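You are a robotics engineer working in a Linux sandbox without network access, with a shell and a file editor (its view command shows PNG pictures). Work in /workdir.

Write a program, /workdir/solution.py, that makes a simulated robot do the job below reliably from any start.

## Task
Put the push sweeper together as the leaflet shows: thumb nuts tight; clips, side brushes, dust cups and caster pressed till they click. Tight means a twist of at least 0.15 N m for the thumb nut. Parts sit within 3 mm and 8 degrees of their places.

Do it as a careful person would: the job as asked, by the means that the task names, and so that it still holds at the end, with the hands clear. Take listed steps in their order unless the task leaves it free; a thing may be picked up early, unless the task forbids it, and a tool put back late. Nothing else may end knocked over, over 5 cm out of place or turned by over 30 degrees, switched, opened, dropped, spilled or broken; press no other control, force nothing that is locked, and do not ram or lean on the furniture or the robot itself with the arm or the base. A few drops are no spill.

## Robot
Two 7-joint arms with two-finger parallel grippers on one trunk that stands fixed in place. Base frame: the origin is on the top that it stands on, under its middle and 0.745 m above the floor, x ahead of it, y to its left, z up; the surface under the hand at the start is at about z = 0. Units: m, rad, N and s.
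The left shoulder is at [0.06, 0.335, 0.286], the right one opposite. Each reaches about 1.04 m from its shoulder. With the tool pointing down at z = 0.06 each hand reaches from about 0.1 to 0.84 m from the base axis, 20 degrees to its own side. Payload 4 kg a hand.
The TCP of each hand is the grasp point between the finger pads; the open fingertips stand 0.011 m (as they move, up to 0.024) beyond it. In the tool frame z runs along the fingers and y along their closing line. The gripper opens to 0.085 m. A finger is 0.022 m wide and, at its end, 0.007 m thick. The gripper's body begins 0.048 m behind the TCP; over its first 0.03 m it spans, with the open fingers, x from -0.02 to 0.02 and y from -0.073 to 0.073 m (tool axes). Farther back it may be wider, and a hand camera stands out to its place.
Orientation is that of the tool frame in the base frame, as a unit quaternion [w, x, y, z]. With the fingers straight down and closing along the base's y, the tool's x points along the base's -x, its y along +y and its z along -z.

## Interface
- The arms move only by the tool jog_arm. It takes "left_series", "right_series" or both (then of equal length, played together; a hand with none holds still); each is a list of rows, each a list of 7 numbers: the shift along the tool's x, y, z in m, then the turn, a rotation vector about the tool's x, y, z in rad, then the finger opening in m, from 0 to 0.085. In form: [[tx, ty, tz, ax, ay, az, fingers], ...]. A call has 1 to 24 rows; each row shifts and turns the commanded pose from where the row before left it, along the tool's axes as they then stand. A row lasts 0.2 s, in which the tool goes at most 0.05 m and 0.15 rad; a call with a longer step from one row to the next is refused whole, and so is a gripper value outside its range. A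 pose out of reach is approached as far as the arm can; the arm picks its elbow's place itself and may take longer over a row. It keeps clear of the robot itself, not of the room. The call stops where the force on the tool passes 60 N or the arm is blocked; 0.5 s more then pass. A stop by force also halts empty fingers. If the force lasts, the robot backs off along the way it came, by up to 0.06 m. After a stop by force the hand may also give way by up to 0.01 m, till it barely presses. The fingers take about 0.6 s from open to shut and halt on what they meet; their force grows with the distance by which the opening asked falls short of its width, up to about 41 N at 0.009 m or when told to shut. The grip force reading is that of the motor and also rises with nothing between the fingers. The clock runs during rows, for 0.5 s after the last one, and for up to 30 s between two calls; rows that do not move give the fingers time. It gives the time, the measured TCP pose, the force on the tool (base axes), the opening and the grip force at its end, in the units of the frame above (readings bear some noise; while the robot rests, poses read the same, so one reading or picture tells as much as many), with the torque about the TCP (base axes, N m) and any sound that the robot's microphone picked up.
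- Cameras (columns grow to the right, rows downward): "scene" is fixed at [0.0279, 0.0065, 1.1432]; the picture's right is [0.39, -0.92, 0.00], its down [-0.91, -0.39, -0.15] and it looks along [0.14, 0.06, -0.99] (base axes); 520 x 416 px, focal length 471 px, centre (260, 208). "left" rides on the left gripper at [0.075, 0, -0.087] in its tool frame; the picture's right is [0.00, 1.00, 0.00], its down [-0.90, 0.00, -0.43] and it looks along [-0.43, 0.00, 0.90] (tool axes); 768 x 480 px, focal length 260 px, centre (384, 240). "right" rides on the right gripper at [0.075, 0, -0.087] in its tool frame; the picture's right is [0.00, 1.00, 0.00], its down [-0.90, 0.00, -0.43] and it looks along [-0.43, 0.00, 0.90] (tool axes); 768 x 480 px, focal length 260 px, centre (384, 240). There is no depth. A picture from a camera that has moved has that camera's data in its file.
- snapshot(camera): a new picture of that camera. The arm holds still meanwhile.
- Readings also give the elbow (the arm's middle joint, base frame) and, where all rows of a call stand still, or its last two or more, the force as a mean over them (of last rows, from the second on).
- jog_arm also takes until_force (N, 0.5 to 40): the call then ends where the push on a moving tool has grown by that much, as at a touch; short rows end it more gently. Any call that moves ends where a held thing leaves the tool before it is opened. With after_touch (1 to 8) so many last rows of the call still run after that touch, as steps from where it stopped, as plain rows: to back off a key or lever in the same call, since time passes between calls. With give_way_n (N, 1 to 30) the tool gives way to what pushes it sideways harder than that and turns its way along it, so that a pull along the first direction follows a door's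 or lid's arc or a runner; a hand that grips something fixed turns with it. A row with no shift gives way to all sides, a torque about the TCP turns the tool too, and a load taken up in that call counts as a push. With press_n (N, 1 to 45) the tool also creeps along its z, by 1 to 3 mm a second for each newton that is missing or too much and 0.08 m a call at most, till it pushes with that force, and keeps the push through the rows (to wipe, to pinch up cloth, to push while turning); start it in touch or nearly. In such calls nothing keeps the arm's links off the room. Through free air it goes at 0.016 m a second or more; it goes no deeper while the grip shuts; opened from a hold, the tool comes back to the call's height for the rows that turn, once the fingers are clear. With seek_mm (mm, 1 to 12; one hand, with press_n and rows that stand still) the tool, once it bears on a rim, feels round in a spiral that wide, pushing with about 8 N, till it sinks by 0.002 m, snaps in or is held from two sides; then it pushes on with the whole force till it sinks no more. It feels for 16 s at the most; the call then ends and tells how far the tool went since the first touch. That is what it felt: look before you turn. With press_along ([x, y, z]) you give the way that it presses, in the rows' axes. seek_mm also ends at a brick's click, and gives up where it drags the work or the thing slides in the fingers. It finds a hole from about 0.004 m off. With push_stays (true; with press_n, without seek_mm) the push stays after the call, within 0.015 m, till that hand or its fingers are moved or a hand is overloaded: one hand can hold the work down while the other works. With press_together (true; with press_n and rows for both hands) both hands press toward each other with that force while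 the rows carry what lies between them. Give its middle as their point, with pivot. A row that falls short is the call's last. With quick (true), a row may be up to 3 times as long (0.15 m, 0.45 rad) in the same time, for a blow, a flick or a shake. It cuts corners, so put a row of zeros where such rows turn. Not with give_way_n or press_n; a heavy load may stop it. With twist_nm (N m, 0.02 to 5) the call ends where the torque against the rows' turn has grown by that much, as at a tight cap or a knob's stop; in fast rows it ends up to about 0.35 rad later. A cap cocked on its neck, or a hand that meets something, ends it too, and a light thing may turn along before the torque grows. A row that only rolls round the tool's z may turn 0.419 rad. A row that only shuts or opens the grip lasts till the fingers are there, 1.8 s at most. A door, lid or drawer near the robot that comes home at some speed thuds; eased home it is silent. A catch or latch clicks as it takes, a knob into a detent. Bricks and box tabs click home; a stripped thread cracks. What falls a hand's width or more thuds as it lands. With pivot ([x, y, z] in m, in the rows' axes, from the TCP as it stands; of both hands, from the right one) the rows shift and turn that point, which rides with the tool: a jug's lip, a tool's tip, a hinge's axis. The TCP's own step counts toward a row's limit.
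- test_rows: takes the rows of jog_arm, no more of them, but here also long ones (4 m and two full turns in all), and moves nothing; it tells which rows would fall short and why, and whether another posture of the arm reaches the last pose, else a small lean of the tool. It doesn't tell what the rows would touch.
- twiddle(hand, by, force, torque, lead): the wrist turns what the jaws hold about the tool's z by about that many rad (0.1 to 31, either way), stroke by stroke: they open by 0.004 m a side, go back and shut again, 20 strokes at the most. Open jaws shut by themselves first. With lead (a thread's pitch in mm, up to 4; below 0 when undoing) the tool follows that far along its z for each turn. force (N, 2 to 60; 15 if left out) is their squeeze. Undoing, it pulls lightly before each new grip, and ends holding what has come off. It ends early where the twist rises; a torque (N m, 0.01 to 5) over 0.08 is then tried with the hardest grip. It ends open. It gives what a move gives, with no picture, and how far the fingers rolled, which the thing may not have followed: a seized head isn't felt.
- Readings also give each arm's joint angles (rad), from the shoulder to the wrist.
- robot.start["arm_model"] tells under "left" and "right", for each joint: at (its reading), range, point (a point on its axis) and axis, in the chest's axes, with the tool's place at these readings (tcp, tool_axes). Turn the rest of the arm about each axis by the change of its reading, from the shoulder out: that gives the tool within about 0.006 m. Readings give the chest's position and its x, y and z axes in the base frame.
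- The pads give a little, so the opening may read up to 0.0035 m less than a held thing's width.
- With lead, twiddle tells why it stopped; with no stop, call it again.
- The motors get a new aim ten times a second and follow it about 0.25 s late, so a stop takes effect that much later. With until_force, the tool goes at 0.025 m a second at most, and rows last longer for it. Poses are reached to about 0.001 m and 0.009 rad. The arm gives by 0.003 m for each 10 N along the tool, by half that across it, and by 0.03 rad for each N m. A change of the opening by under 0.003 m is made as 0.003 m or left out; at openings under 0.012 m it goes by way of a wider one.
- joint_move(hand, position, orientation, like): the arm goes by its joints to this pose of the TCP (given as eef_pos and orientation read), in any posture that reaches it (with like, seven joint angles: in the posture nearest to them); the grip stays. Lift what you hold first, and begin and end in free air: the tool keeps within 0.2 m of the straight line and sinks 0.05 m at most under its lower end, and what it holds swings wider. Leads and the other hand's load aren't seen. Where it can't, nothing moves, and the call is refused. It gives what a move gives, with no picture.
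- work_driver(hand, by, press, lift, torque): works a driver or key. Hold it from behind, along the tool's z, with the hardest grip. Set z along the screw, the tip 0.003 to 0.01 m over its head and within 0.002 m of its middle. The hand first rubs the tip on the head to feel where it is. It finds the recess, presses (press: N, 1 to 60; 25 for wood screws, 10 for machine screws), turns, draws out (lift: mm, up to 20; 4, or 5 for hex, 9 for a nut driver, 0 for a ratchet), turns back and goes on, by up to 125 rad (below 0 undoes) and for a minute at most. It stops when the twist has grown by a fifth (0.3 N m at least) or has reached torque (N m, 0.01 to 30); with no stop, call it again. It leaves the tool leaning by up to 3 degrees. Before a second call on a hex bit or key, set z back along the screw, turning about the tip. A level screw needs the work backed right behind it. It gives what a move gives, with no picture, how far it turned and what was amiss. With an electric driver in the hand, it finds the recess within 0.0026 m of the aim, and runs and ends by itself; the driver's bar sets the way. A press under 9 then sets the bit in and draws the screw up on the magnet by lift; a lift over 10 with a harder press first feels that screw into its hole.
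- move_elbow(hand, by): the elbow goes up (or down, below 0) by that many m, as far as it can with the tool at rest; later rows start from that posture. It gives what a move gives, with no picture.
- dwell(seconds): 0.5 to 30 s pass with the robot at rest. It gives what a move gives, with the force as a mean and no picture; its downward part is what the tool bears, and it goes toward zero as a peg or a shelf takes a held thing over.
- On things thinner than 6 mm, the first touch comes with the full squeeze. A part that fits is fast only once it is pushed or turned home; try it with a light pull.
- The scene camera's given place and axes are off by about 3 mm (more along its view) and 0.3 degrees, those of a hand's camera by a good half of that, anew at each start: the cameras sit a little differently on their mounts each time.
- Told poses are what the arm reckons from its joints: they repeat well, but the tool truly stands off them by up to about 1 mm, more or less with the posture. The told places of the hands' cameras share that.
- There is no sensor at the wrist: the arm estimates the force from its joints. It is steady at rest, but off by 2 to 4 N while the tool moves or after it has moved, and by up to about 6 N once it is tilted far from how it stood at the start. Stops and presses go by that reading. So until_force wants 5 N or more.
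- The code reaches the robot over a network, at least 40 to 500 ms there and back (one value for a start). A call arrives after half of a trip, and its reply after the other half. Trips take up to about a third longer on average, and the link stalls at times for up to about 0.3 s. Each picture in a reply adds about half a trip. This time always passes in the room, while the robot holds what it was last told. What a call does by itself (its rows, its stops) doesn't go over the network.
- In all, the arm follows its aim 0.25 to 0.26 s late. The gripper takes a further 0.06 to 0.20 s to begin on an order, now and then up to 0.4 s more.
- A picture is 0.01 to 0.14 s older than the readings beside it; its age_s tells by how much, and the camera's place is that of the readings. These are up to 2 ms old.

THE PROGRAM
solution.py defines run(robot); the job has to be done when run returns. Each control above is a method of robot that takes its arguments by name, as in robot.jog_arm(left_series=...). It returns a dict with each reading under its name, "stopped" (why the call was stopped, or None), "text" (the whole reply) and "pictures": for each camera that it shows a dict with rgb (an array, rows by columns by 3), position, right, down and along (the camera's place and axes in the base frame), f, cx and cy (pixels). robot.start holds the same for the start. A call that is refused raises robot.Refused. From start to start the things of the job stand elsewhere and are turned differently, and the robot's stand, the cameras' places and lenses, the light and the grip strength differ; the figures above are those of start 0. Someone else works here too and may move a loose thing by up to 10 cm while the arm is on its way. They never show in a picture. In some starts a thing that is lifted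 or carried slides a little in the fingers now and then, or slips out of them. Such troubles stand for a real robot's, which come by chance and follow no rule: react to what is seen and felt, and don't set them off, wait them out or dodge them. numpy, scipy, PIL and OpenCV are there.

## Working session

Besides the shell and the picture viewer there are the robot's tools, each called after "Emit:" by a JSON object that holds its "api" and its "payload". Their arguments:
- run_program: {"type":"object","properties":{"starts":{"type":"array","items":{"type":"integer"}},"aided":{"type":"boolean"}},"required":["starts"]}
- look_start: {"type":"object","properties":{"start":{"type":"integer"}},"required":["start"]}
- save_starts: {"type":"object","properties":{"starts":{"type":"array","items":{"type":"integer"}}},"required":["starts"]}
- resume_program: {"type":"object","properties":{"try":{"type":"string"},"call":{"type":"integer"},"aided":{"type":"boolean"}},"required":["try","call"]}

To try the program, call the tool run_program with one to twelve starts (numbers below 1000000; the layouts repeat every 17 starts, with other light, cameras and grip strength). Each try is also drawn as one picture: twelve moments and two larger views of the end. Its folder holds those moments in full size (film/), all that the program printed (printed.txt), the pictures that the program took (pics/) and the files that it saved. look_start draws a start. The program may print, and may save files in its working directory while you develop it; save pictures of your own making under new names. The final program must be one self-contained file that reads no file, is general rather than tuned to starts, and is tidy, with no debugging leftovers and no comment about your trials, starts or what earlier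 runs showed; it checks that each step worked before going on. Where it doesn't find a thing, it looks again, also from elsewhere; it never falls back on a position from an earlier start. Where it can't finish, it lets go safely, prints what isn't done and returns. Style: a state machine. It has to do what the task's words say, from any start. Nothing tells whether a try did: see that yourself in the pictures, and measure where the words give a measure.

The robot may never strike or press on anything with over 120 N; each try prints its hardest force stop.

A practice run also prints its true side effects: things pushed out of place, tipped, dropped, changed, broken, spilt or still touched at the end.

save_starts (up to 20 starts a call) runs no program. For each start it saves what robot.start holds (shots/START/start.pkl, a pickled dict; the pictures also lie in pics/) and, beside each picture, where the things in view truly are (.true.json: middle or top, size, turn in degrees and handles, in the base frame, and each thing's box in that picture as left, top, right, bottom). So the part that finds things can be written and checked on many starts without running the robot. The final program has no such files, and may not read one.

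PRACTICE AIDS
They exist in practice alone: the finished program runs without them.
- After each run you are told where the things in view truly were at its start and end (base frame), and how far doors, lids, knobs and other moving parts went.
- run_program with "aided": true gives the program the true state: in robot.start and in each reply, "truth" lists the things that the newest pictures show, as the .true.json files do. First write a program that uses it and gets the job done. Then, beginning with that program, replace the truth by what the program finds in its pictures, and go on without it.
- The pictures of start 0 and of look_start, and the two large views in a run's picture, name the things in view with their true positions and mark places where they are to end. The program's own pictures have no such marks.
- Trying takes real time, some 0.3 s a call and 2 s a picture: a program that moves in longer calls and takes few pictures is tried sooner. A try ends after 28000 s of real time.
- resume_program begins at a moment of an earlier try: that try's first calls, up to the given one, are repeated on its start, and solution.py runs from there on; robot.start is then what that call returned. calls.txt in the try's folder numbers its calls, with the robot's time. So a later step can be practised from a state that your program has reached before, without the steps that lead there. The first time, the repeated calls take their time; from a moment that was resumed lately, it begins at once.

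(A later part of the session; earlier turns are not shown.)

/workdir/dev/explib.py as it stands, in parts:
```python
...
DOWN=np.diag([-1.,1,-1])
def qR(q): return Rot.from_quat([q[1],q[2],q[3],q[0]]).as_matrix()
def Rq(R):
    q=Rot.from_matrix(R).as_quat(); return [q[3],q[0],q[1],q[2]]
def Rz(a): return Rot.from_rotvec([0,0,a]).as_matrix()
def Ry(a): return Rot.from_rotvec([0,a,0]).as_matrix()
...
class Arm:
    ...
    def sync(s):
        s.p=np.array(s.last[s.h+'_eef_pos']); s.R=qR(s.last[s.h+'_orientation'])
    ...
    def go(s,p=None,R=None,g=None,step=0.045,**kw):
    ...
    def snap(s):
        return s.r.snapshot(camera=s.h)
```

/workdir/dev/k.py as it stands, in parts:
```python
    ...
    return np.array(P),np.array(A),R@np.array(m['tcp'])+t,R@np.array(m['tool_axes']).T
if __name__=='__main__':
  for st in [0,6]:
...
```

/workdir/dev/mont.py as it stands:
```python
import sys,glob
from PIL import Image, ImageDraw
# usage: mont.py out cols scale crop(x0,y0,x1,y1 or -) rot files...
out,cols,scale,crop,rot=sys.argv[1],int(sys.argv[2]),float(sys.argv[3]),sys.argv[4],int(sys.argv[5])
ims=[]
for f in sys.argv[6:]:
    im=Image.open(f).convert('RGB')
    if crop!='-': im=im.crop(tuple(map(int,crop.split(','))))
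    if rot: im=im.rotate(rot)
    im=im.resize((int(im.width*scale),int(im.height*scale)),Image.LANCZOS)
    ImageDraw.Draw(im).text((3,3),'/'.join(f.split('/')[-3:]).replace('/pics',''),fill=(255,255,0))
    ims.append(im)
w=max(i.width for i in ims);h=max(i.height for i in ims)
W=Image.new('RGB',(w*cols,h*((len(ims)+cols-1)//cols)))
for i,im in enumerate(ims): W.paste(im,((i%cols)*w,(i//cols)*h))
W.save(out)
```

View /workdir/v/a.png

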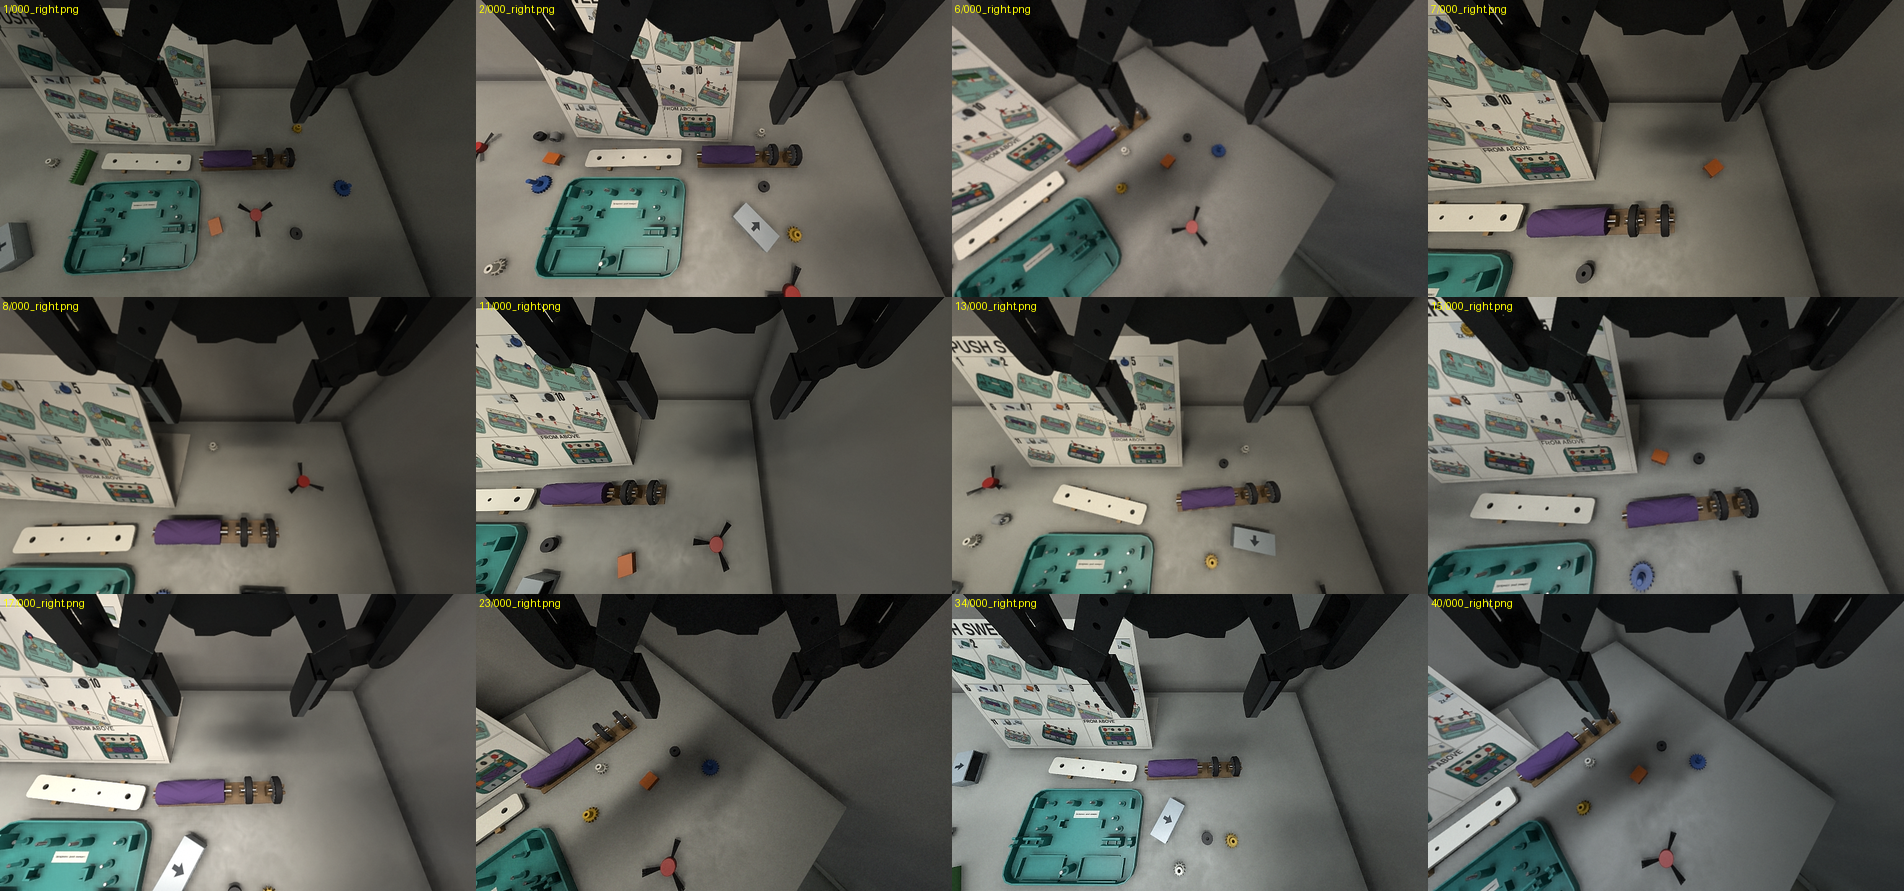

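```bash
cd /workdir; cat > dev/z.py <<'EOF'
import sys,json,numpy as np,cv2
# z.py out file x0 y0 x1 y1 scale  (original pixel coords, with ticks)
def zoom(f,x0,y0,x1,y1,s,gain=None):
    im=cv2.imread(f)[y0:y1,x0:x1].astype(np.float32)
    g=235/np.percentile(im,99.5) if gain is None else gain
    im=np.clip(im*g,0,255).astype(np.uint8)
    im=cv2.resize(im,None,fx=s,fy=s,interpolation=cv2.INTER_CUBIC)
    for x in range((x0+19)//20*20,x1,20):
        X=int((x-x0+0.5)*s); cv2.line(im,(X,0),(X,8),(0,255,255)); cv2.putText(im,str(x),(X-12,20),0,0.4,(0,255,255))
    for y in range((y0+19)//20*20,y1,20):
        Y=int((y-y0+0.5)*s); cv2.line(im,(0,Y),(8,Y),(0,255,255)); cv2.putText(im,str(y),(10,Y+4),0,0.4,(0,255,255))
    return im
if __name__=='__main__':
    a=sys.argv
    cv2.imwrite(a[1],zoom(a[2],*map(int,a[3:8])))
EOF
python3 -c "
import sys; sys.path.insert(0,'dev')
from z import *
a=zoom('runs/004_start0/pics/032_left.png',150,0,400,300,4,2.6)
b=zoom('runs/004_start0/pics/036_left.png',20,120,270,420,4,2.6)
cv2.imwrite('v/a.png',np.hstack([a,b]))
"; cat runs/004_start0/pics/032_left.json runs/004_start0/pics/036_left.json
```

```text
{"position": [0.3661, 0.0409, 0.1913], "right": [0.0012, 1.0, 0.0037], "down": [1.0, -0.0012, 0.0014], "along": [0.0014, 0.0037, -1.0], "f": 260.0, "cx": 384.0, "cy": 240.0, "age_s": 0.04}{"position": [0.286, 0.1197, 0.1906], "right": [0.0008, 1.0, 0.0037], "down": [1.0, -0.0008, 0.0004], "along": [0.0004, 0.0037, -1.0], "f": 260.0, "cx": 384.0, "cy": 240.0, "age_s": 0.047}
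```

View /workdir/v/a.png

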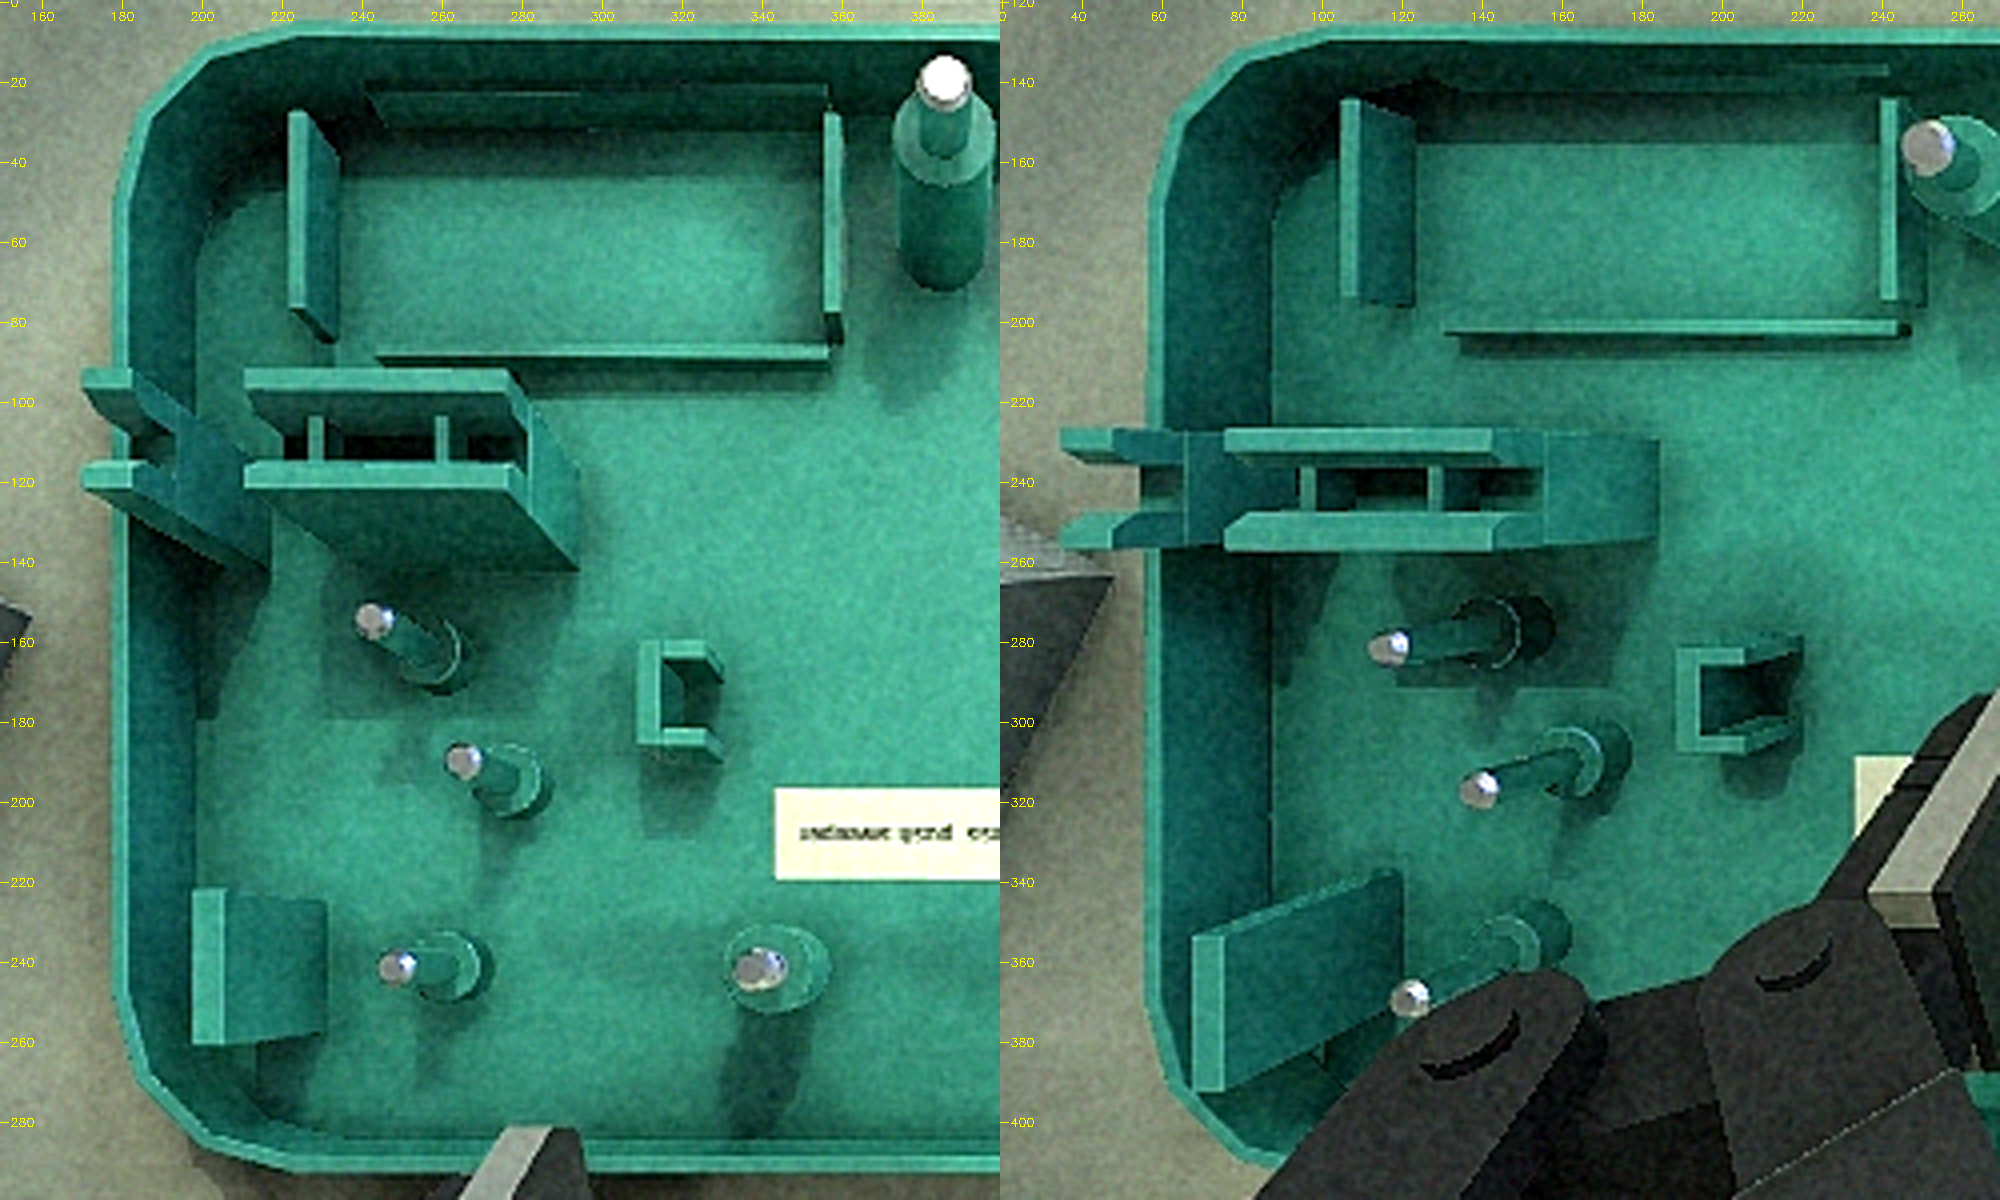

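```bash
cd /workdir; cat > dev/tri.py <<'EOF'
import json,numpy as np
np.set_printoptions(precision=1,suppress=True)
def cam(f):
    c=json.load(open(f)); return {k:np.array(v) for k,v in c.items()}
def ray(c,u,v):
    d=c['along']+c['right']*(u-c['cx'])/c['f']+c['down']*(v-c['cy'])/c['f']; return d/np.linalg.norm(d)
def tri(obs):
    A=np.zeros((3,3));b=np.zeros(3)
    for c,u,v in obs:
        d=ray(c,u,v);M=np.eye(3)-np.outer(d,d);A+=M;b+=M@c['position']
    return np.linalg.solve(A,b)
if __name__=='__main__':
  A=cam('runs/004_start0/pics/032_left.json');B=cam('runs/004_start0/pics/036_left.json')
  P={'small':(374,619,1388,648),'mid':(462,761,1478,790),'large':(396,967,1410,998),'caster':(944,81,1928,146),
  'rim1':(295,25,1320,27),'rim2':(203,52,1237,54),'rim3':(137,115,1172,115),'rim4':(112,210,1147,205),
  'sad1':(244,369,1224,428),'sad2':(507,369,1492,428),'sad3':(244,488,1226,550),'sadi':(244,388,1224,446),'sadj':(244,468,1226,530),
  'os1':(82,369,1060,428),'os2':(131,369,1112,428),'os3':(82,488,1062,550),'rib1':(308,415,1300,465),'rib1b':(323,415,1315,465),'rib2':(435,415,1428,465),'rib2b':(448,415,1442,465),
  'comb1':(638,641,1677,647),'comb2':(706,641,1745,647),'comb3':(638,745,1677,752),'comb4':(660,658,1700,664),
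  'sup1':(192,889,1192,936),'sup2':(224,889,1223,936),'sup3':(192,1043,1192,1092),'bayo1':(288,111,1340,98),'bayo2':(305,111,1358,98),'bayo3':(288,308,1340,297),
  'bayi1':(824,112,1880,98),'bayi2':(841,112,1897,98),'bayi3':(824,311,1880,298),'bayf1':(376,345,1445,320),'bayf2':(828,345,1897,320),'bayf3':(376,358,1445,333),'bayr':(826,86,1888,66),'label':(775,788,1855,756),'sadfoot':(579,571,1660,538)}
  for k,(a,b,c,d) in P.items():
    p=tri([(A,150+a/4-0.5,b/4-0.5),(B,20+(c-1000)/4-0.5,120+d/4-0.5)])
    print(k,(p-[0.304,0.04,0])*1000)
EOF
python3 dev/tri.py
```

```text
small [  8.  -87.5  26.8]
mid [ 30.4 -73.8  26.5]
large [ 63.  -84.1  26.8]
caster [-67.3   2.6  38. ]
rim1 [ -91.6 -103.9   20.8]
rim2 [ -88.2 -119.8   19.1]
rim3 [ -78.4 -131.3   18.3]
rim4 [ -63.8 -136.6   17.1]
sad1 [ -26.  -101.6   36.5]
sad2 [-26.  -62.6  36.2]
sad3 [  -8.1 -101.3   36.7]
sadi [ -23.3 -101.7   36.3]
sadj [ -11.  -101.3   36.7]
os1 [ -26.  -125.6   36.5]
os2 [ -26.  -118.4   36.2]
os3 [  -8.1 -125.3   36.7]
rib1 [-20.6 -93.8  33.6]
rib1b [-20.6 -91.5  33.6]
rib2 [-20.6 -74.6  33.6]
rib2b [-20.6 -72.6  33.5]
comb1 [  9.1 -48.1  19.1]
comb2 [  9.2 -36.8  19.2]
comb3 [ 26.4 -48.   19.2]
comb4 [ 11.9 -44.4  19. ]
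sup1 [  51.  -112.8   31.5]
sup2 [  51.  -107.8   31.6]
sup3 [  74.7 -112.6   31.7]
bayo1 [ -83.2 -109.4   13.2]
bayo2 [ -83.3 -106.5   13. ]
bayo3 [ -49.4 -109.3   13.4]
bayi1 [-83.3 -17.9  13.1]
bayi2 [-83.3 -15.   13.1]
bayi3 [-49.2 -17.9  13.1]
bayf1 [-46.5 -97.3   7.5]
bayf2 [-46.3 -17.7   8.2]
bayf3 [-44.2 -97.3   7.5]
bayr [-89.6 -17.8  10.8]
label [ 31.  -27.7   4. ]
sadfoot [ -8.1 -62.9   3.5]
```

```bash
cd /workdir; cat >> dev/explib.py <<'EOF'
def rot(a,t):
    x,y,z=a;K=np.array([[0,-z,y],[z,0,-x],[-y,x,0]]);return np.eye(3)+math.sin(t)*K+(1-math.cos(t))*K@K
class Kin:
    def __init__(s,start,hand):
        m=start['arm_model'][hand];s.at=np.array(m['at']);s.lim=np.array(m['range'])
        c=np.array(start['chest position'])
        s.P=np.array(m['point'])+c;s.A=np.array(m['axis']);s.A/=np.linalg.norm(s.A,axis=1)[:,None]
        s.tcp=np.array(m['tcp'])+c;s.T=np.array(m['tool_axes']).T
        P,A,_,_=s.fk(np.zeros(7));s.S=P[1];s.sg=np.sign(A[:,2])
    def fk(s,q):
        R=np.eye(3);t=np.zeros(3);P=[];A=[]
        for i in range(7):
            P.append(R@s.P[i]+t);A.append(R@s.A[i])
            Ri=rot(s.A[i],q[i]-s.at[i]);t=R@(s.P[i]-Ri@s.P[i])+t;R=R@Ri
        return np.array(P),np.array(A),R@s.tcp+t,R@s.T
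    def ik(s,p,R):
        p=np.array(p);w=p-0.3095*R[:,2]-s.S;d=np.linalg.norm(w);a,b=0.4208,0.3143
        if not 0.246<d<0.725: return None
        az=math.atan2(w[1],w[0]);q4=math.acos((d*d-a*a-b*b)/(2*a*b))
        q2=math.acos(w[2]/d)-math.acos((a*a+d*d-b*b)/(2*a*d))
        M=(Rz(az)@Ry(q2+q4)).T@R@Rz(math.pi)
        q5=math.atan2(M[1,2],M[0,2]);q6=math.acos(np.clip(M[2,2],-1,1));q7=math.atan2(M[2,1],-M[2,0])
        if abs(q5)>math.pi/2: q5-=math.copysign(math.pi,q5);q6=-q6;q7-=math.copysign(math.pi,q7)
        q=np.array([az*s.sg[0],q2,0,q4,q5*s.sg[4],q6,q7*s.sg[6]]);free=[0,1,3,4,5,6]
        for i in range(6):
            P,A,t,T=s.fk(q);e=np.r_[p-t,Rot.from_matrix(R@T.T).as_rotvec()]
            J=np.c_[np.cross(A,t-P),A].T[:,free]
            q[free]+=np.linalg.solve(J.T@J+1e-6*np.eye(6),J.T@e)
        if np.abs(e).max()>1e-3 or (q<s.lim[:,0]).any() or (q>s.lim[:,1]).any(): return None
        return q
def jm(s,p,R):
    if not hasattr(s,'k'): s.k=Kin(s.r.start,s.h)
    q=s.k.ik(p,R)
    if q is None: print('no ik',np.round(p,3)); return None
    try: s.last=s.r.joint_move(hand=s.h,position=[float(x) for x in p],orientation=[float(x) for x in Rq(R)],like=[float(x) for x in q])
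    except s.r.Refused as e: print('refused',e); return None
    s.p=np.array(p,float);s.R=R
    if s.last['stopped']: print('STOP',s.last['stopped']); s.sync()
    return q
Arm.jm=jm
def info(s,tag=''):
    e=np.array(s.last[s.h+'_eef_pos'])-s.p; a=Rot.from_matrix(qR(s.last[s.h+'_orientation'])@s.R.T).as_rotvec()
    print(tag,s.last['time'],'e',(e*1000).round(1),'a',(a*1000).round(0),'q',np.round(s.last[s.h+'_joint angles'],2),'F',s.last[s.h+'_wrist_force'],'w',s.last[s.h+'_width'],s.last[s.h+'_finger_force'])
Arm.info=info
def az(s,p): return math.atan2(p[1]-(0.335 if s.h=='left' else -0.335),p[0]-0.06)
Arm.az=az
EOF
cat > dev/e1.py <<'EOF'
def orbit(A,c,yaws,h,back=0.0,tilt=0.0):
    for yaw in yaws:
        R=Rz(A.az(c)+yaw)@Ry(-tilt)@DOWN
        p=np.array([c[0],c[1],h])+back*Rz(A.az(c)+yaw)[:,0]
        if yaw==yaws[0]: 
            q=A.jm(p+[0,0,0.04],R)
            if q is not None: print(q.round(2)); A.info('jm')
            else: continue
        A.go(p,R); A.info('go'); A.snap()
def run(robot):
    L=Arm(robot,'left'); Rr=Arm(robot,'right')
    # right arm: cradle, dust cup
    orbit(Rr,[0.45,-0.30],[-1.57,-0.8,-0.3,0.6,1.57],0.11,0.02)
    orbit(Rr,[0.45,-0.20],[-1.6,-0.6,1.2],0.11,0.02)
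    orbit(Rr,[0.33,-0.16],[-1.6,-0.5,0.5,1.6],0.075,0.02)
    orbit(Rr,[0.33,-0.28],[-1.6,-0.5,0.5,1.6],0.06,0.02)
    Rr.jm([0.36,-0.36,0.4],Rz(1.57)@DOWN); Rr.info()
    L.go([0.42,0.3,0.2])
    orbit(L,[0.43,0.42],[-2.2,-1.2,0.5,1.5,2.3],0.07,0.02)
    orbit(L,[0.34,0.36],[-2.2,-1.2,0.5,1.5,2.3],0.065,0.02)
    orbit(L,[0.24,0.55],[-2.2,-1.2,0.5,1.5],0.05,0.02)
    orbit(L,[0.25,0.16],[-2.2,-1.2,1.5,2.3],0.07,0.02)
    orbit(L,[0.20,-0.04],[-2.2,-1.2,0.6,1.5],0.08,0.02)
    orbit(L,[0.42,0.05],[-0.9,0.9,2.2],0.09,0.0)
    L.go(L.p+[0,0,0.1])
EOF
cat dev/explib.py dev/e1.py > solution.py; python3 -c "
import sys; sys.path.insert(0,'dev')
from explib import *
s=pickle.load(open('shots/0/start.pkl','rb'))
for h in ['left','right']:
    k=Kin(s,h)
    for y in [-2,-1,1,2]:
        print(h,k.ik([0.35,0.1,0.1],Rz(y)@Ry(0.3)@DOWN))
"
```

```text
left [ 0.89059398  0.53500327  0.          1.9676536   0.3735995   0.81143849
 -2.31417616]
left [ 0.73275324  0.62319879  0.          1.77824918  0.09118433  1.03187033
 -2.93259611]
left [ 0.42057905  0.48995157  0.          2.06500914 -0.47665143  0.69012225
  2.10693845]
left [ 0.52407632  0.37261925  0.          2.31425248 -0.69978835  0.26876447
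  1.27802534]
right [ 0.93968975  0.57642166  0.          1.87933983 -0.15420886  0.39575482
  0.33551542]
right [ 0.80248065  0.67681005  0.          1.66276613 -0.42265719  0.77699585
  1.63897884]
right None
right [ 1.11246882  0.82897737  0.          1.33095113  0.24992957  1.18560666
 -2.37219973]
```

Emit:
{"api": "run_program", "payload": {"starts": [34]}}

```text
start 34: the program ran to its end; ended at 164 s after 95 calls; force stops 0; side effects: none; picture: runs/006_start34/film.png
truly, at the start (base frame, m): sweeper shell middle [0.304, 0.04, 0.023], turned -90.0 degrees; small gear middle [0.125, 0.071, 0.01], turned -119.0 degrees; middle gear middle [0.416, 0.458, 0.01], turned -157.0 degrees; large gear middle [0.341, 0.417, 0.019], turned -75.0 degrees; sweeper wheel middle [0.453, -0.277, 0.033], turned -88.0 degrees; small gear middle [0.233, -0.191, 0.01], turned -22.0 degrees; middle gear middle [0.286, -0.309, 0.01], turned 62.0 degrees; large gear middle [0.146, -0.079, 0.019], turned 55.0 degrees; sweeper wheel middle [0.454, -0.33, 0.033], turned -88.0 degrees; brush roller middle [0.45, -0.171, 0.033], turned -88.0 degrees; lint comb middle [0.196, 0.271, 0.019], turned -149.0 degrees; gear cover middle [0.452, 0.047, 0.013], turned -96.0 degrees; axle clip middle [0.156, 0.366, 0.008], turned 148.0 degrees; dust cup middle [0.454, 0.384, 0.017], turned -166.0 degrees; thumb nut middle [0.21, 0.35, 0.008], turned 87.0 degrees; side brush middle [0.22, 0.547, 0.009], turned 124.0 degrees
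truly, at the end (base frame, m): sweeper shell middle [0.304, 0.04, 0.023], turned -90.0 degrees; small gear middle [0.125, 0.071, 0.01], turned -119.0 degrees; middle gear middle [0.416, 0.458, 0.01], turned -157.0 degrees; large gear middle [0.341, 0.417, 0.019], turned -75.0 degrees; sweeper wheel middle [0.453, -0.277, 0.033], turned -88.0 degrees; small gear middle [0.233, -0.191, 0.01], turned -22.0 degrees; middle gear middle [0.286, -0.309, 0.01], turned 62.0 degrees; large gear middle [0.146, -0.079, 0.019], turned 55.0 degrees; sweeper wheel middle [0.454, -0.33, 0.033], turned -88.0 degrees; brush roller middle [0.45, -0.171, 0.033], turned -88.0 degrees; lint comb middle [0.196, 0.271, 0.019], turned -149.0 degrees; gear cover middle [0.452, 0.047, 0.013], turned -96.0 degrees; axle clip middle [0.156, 0.366, 0.008], turned 148.0 degrees; dust cup middle [0.454, 0.384, 0.017], turned -166.0 degrees; thumb nut middle [0.21, 0.35, 0.008], turned 87.0 degrees; side brush middle [0.22, 0.547, 0.009], turned 124.0 degrees
0.3] a [-2.  1. -2.] q [-0.8   0.33  0.04  2.36 -0.03  0.45 -0.95] F [1.4, -1.0, -0.2] w 0.0851 0.0
go 113.2 e [-0.5 -0.5 -0.6] a [-3.  2. -2.] q [-0.81  0.47  0.03  2.4  -0.05  0.28 -0.93] F [2.0, -1.5, -0.1] w 0.0851 0.1
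go 115.5 e [-0.2 -0.2  0.2] a [ 2. -2.  1.] q [-0.62  0.48  0.27  2.36 -0.39  0.34 -1.59] F [1.0, -1.0, -0.5] w 0.0851 0.1
go 118.8 e [ 0.1 -0.5  0. ] a [ 4.  1. -3.] q [-0.37  0.58  0.75  2.34 -0.86  0.51 -2.7 ] F [1.3, -1.1, -1.0] w 0.0851 0.1
go 121.5 e [-0.1  0.  -0.3] a [ 2. -1. -4.] q [-0.05  1.3   1.74  2.4  -1.26  1.48 -3.06] F [1.5, -0.8, -1.2] w 0.0851 0.1
[ 0.79  0.23  0.    2.42  0.    0.5  -0.99]
jm 128.3 e [ 0.  -0.4 -0. ] a [0. 0. 1.] q [ 0.83  0.22  0.04  2.42 -0.02  0.5  -0.96] F [2.0, -1.0, -1.2] w 0.0851 0.1
go 129.1 e [-0.5  0.   0.1] a [2. 2. 1.] q [ 0.82  0.36  0.03  2.47 -0.04  0.31 -0.95] F [2.6, 0.2, -0.5] w 0.0851 0.0
go 131.4 e [-0.3  0.1  0. ] a [-3.  1.  1.] q [ 1.02  0.39  0.28  2.43 -0.32  0.36 -1.65] F [1.1, 0.7, -1.2] w 0.0851 0.0
go 136.2 e [ 0.  -0.2 -0.1] a [-0. -4.  1.] q [ 1.61  1.1   1.71  2.47 -1.16  1.29 -3.06] F [1.3, -0.3, -0.2] w 0.0851 0.1
err [ 0.0076 -0.0028 -0.0001]
go 137.8 e [ 7.6 -2.8 -0.1] a [  -1.   -7. -469.] q [ 1.41  1.67  2.25  2.48 -1.06  2.05 -3.06] F [0.8, -1.1, -0.2] w 0.0851 0.0
[ 1.25  0.44  0.    1.99 -0.    0.71 -0.98]
jm 144.7 e [ 0.4 -0.1 -0.1] a [1. 4. 1.] q [ 1.25  0.44  0.    1.99 -0.    0.72 -0.97] F [0.9, -1.3, -0.9] w 0.0851 0.1
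go 145.5 e [-0.1  0.8 -0.8] a [3. 4. 1.] q [ 1.25  0.52  0.    2.03 -0.    0.59 -0.97] F [0.2, 0.2, 0.0] w 0.0851 0.1
go 147.7 e [-0.3 -0.4  0.4] a [-3. -3. -4.] q [ 1.46  0.55  0.29  1.98 -0.25  0.64 -1.74] F [1.9, -0.7, -1.7] w 0.0851 0.1
go 151.0 e [-0.4 -0.1 -0.4] a [ 2. -1. -0.] q [ 1.79  0.72  0.92  1.96 -0.77  0.86 -2.97] F [2.0, -1.4, 0.2] w 0.0851 0.1
err [-0.0018 -0.0125 -0.0003]
go 152.3 e [ -1.8 -12.5  -0.3] a [   2.   -2. -661.] q [ 1.89  0.82  1.13  1.98 -0.92  0.98 -3.06] F [1.5, 0.1, 0.1] w 0.0851 0.1
[ 0.66  0.55  0.    1.74 -0.    0.86 -2.23]
jm 156.3 e [-0.1 -0.1  0. ] a [1. 1. 2.] q [ 0.66  0.55  0.01  1.74 -0.    0.86 -2.23] F [2.2, -1.3, -0.4] w 0.0851 0.0
go 157.1 e [0.  0.1 0.4] a [1. 1. 2.] q [ 0.66  0.61  0.01  1.78 -0.01  0.75 -2.22] F [2.4, -0.5, 0.8] w 0.0851 0.1
go 160.6 e [ 0.5 -0.4  0. ] a [ 2. -2. -6.] q [ 1.42  1.09  1.44  1.81 -1.12  1.35 -3.06] F [2.1, -1.2, -1.1] w 0.0851 0.1
go 162.2 e [-0.2 -0.2  0.2] a [    0.     0. -1144.] q [ 1.36  1.59  2.02  1.81 -1.48  2.01 -3.06] F [3.3, -0.3, 0.2] w 0.0851 0.0
```

```bash
cd /workdir; grep -v '^go' runs/006_start34/printed.txt | cut -c1-150| head -30; F=($(ls runs/006_start34/pics/*_right.png)); echo ${#F[@]}; python3 dev/mont.py v/a.png 4 0.95 140,40,640,340 180 ${F[@]:1:16}
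```

```text
[ 0.02  0.4   0.    1.93 -0.    0.82  1.64]
jm 4.0 e [-0.   0.2 -0.2] a [ 0. -3. -4.] q [ 0.02  0.39 -0.    1.93  0.    0.82  1.63] F [-0.7, -0.6, 1.1] w 0.0851 0.0
STOP stopped in row 4 (right hand): the arm was blocked (upper arm on something outside); the commanded pose is now the measured one
[ 0.27  0.43  0.    1.86 -0.    0.85  1.61]
jm 16.7 e [ 0.  -0.3  0.2] a [ 0. -3.  1.] q [ 0.26  0.43 -0.02  1.87  0.01  0.84  1.6 ] F [-0.2, -1.4, 0.5] w 0.0851 0.1
[ 0.49  0.34  0.    2.19 -0.    0.61  1.62]
jm 29.5 e [ 0.1  0.5 -0.2] a [0. 4. 3.] q [ 0.44  0.34 -0.06  2.19  0.03  0.61  1.59] F [-0.1, -0.8, 0.0] w 0.0851 0.1
[ 0.11  0.31  0.    2.34 -0.    0.49  1.64]
jm 43.8 e [ 0.5 -0.1  0.2] a [ 3. -3. -3.] q [ 0.09  0.3  -0.02  2.35  0.01  0.49  1.62] F [0.2, -1.3, -0.6] w 0.0851 0.1
STOP stopped in row 7 (right hand): the arm was blocked (upper arm on something outside); the commanded pose is now the measured one
 65.2 e [-0.3 -0.2 -0.2] a [-4.  1.  6.] q [-0.3  -0.02 -0.19  1.59  0.    1.58 -1.46] F [-0.4, -1.4, 0.4] w 0.0851 0.0
[-0.2   0.43  0.    2.05 -0.    0.66 -0.97]
jm 78.3 e [-0.   0.2 -0. ] a [-4. -1. -2.] q [-0.17  0.43  0.04  2.05 -0.04  0.66 -0.93] F [1.5, -0.6, -1.0] w 0.0851 0.0
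err [ 0.0041 -0.0016 -0.0002]
err [ 0.0162  0.0066 -0.0003]
[-0.05  0.28  0.    2.35  0.    0.5  -0.98]
jm 95.4 e [ 0.1 -0.4  0.2] a [ 1. -2.  0.] q [-0.04  0.28  0.02  2.35 -0.01  0.5  -0.97] F [1.5, -0.3, -0.2] w 0.0851 0.0
err [ 0.0097  0.0058 -0.0001]
[-0.83  0.33  0.    2.36  0.    0.44 -0.98]
jm 112.5 e [-0.4 -0.1  0.3] a [-2.  1. -2.] q [-0.8   0.33  0.04  2.36 -0.03  0.45 -0.95] F [1.4, -1.0, -0.2] w 0.0851 0.0
[ 0.79  0.23  0.    2.42  0.    0.5  -0.99]
jm 128.3 e [ 0.  -0.4 -0. ] a [0. 0. 1.] q [ 0.83  0.22  0.04  2.42 -0.02  0.5  -0.96] F [2.0, -1.0, -1.2] w 0.0851 0.1
err [ 0.0076 -0.0028 -0.0001]
[ 1.25  0.44  0.    1.99 -0.    0.71 -0.98]
jm 144.7 e [ 0.4 -0.1 -0.1] a [1. 4. 1.] q [ 1.25  0.44  0.    1.99 -0.    0.72 -0.97] F [0.9, -1.3, -0.9] w 0.0851 0.1
err [-0.0018 -0.0125 -0.0003]
[ 0.66  0.55  0.    1.74 -0.    0.86 -2.23]
jm 156.3 e [-0.1 -0.1  0. ] a [1. 1. 2.] q [ 0.66  0.55  0.01  1.74 -0.    0.86 -2.23] F [2.2, -1.3, -0.4] w 0.0851 0.0
17
```

View /workdir/v/a.png

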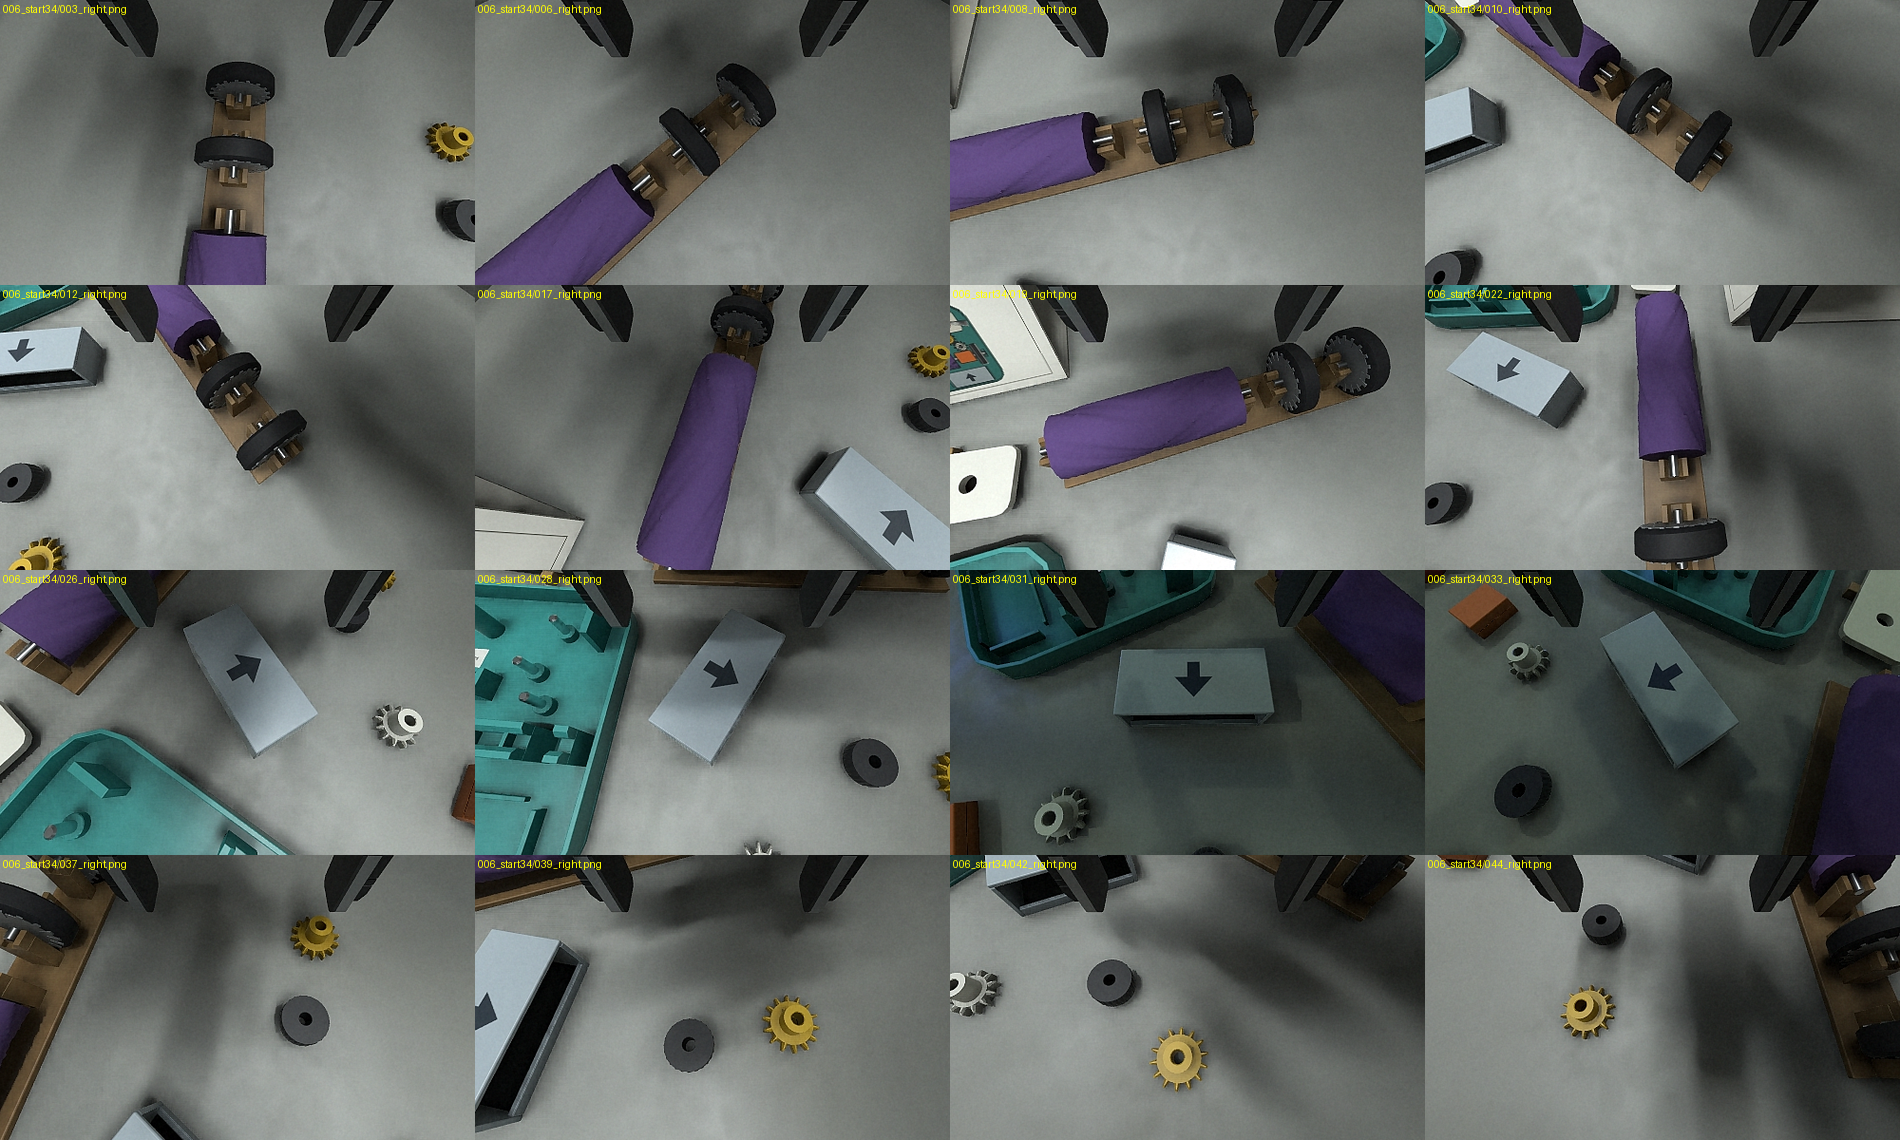

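```bash
cd /workdir; F=($(ls runs/006_start34/pics/*_left.png)); echo ${#F[@]}; python3 dev/mont.py v/a.png 4 0.95 140,40,640,340 180 ${F[@]:1:16}
```

```text
26
```

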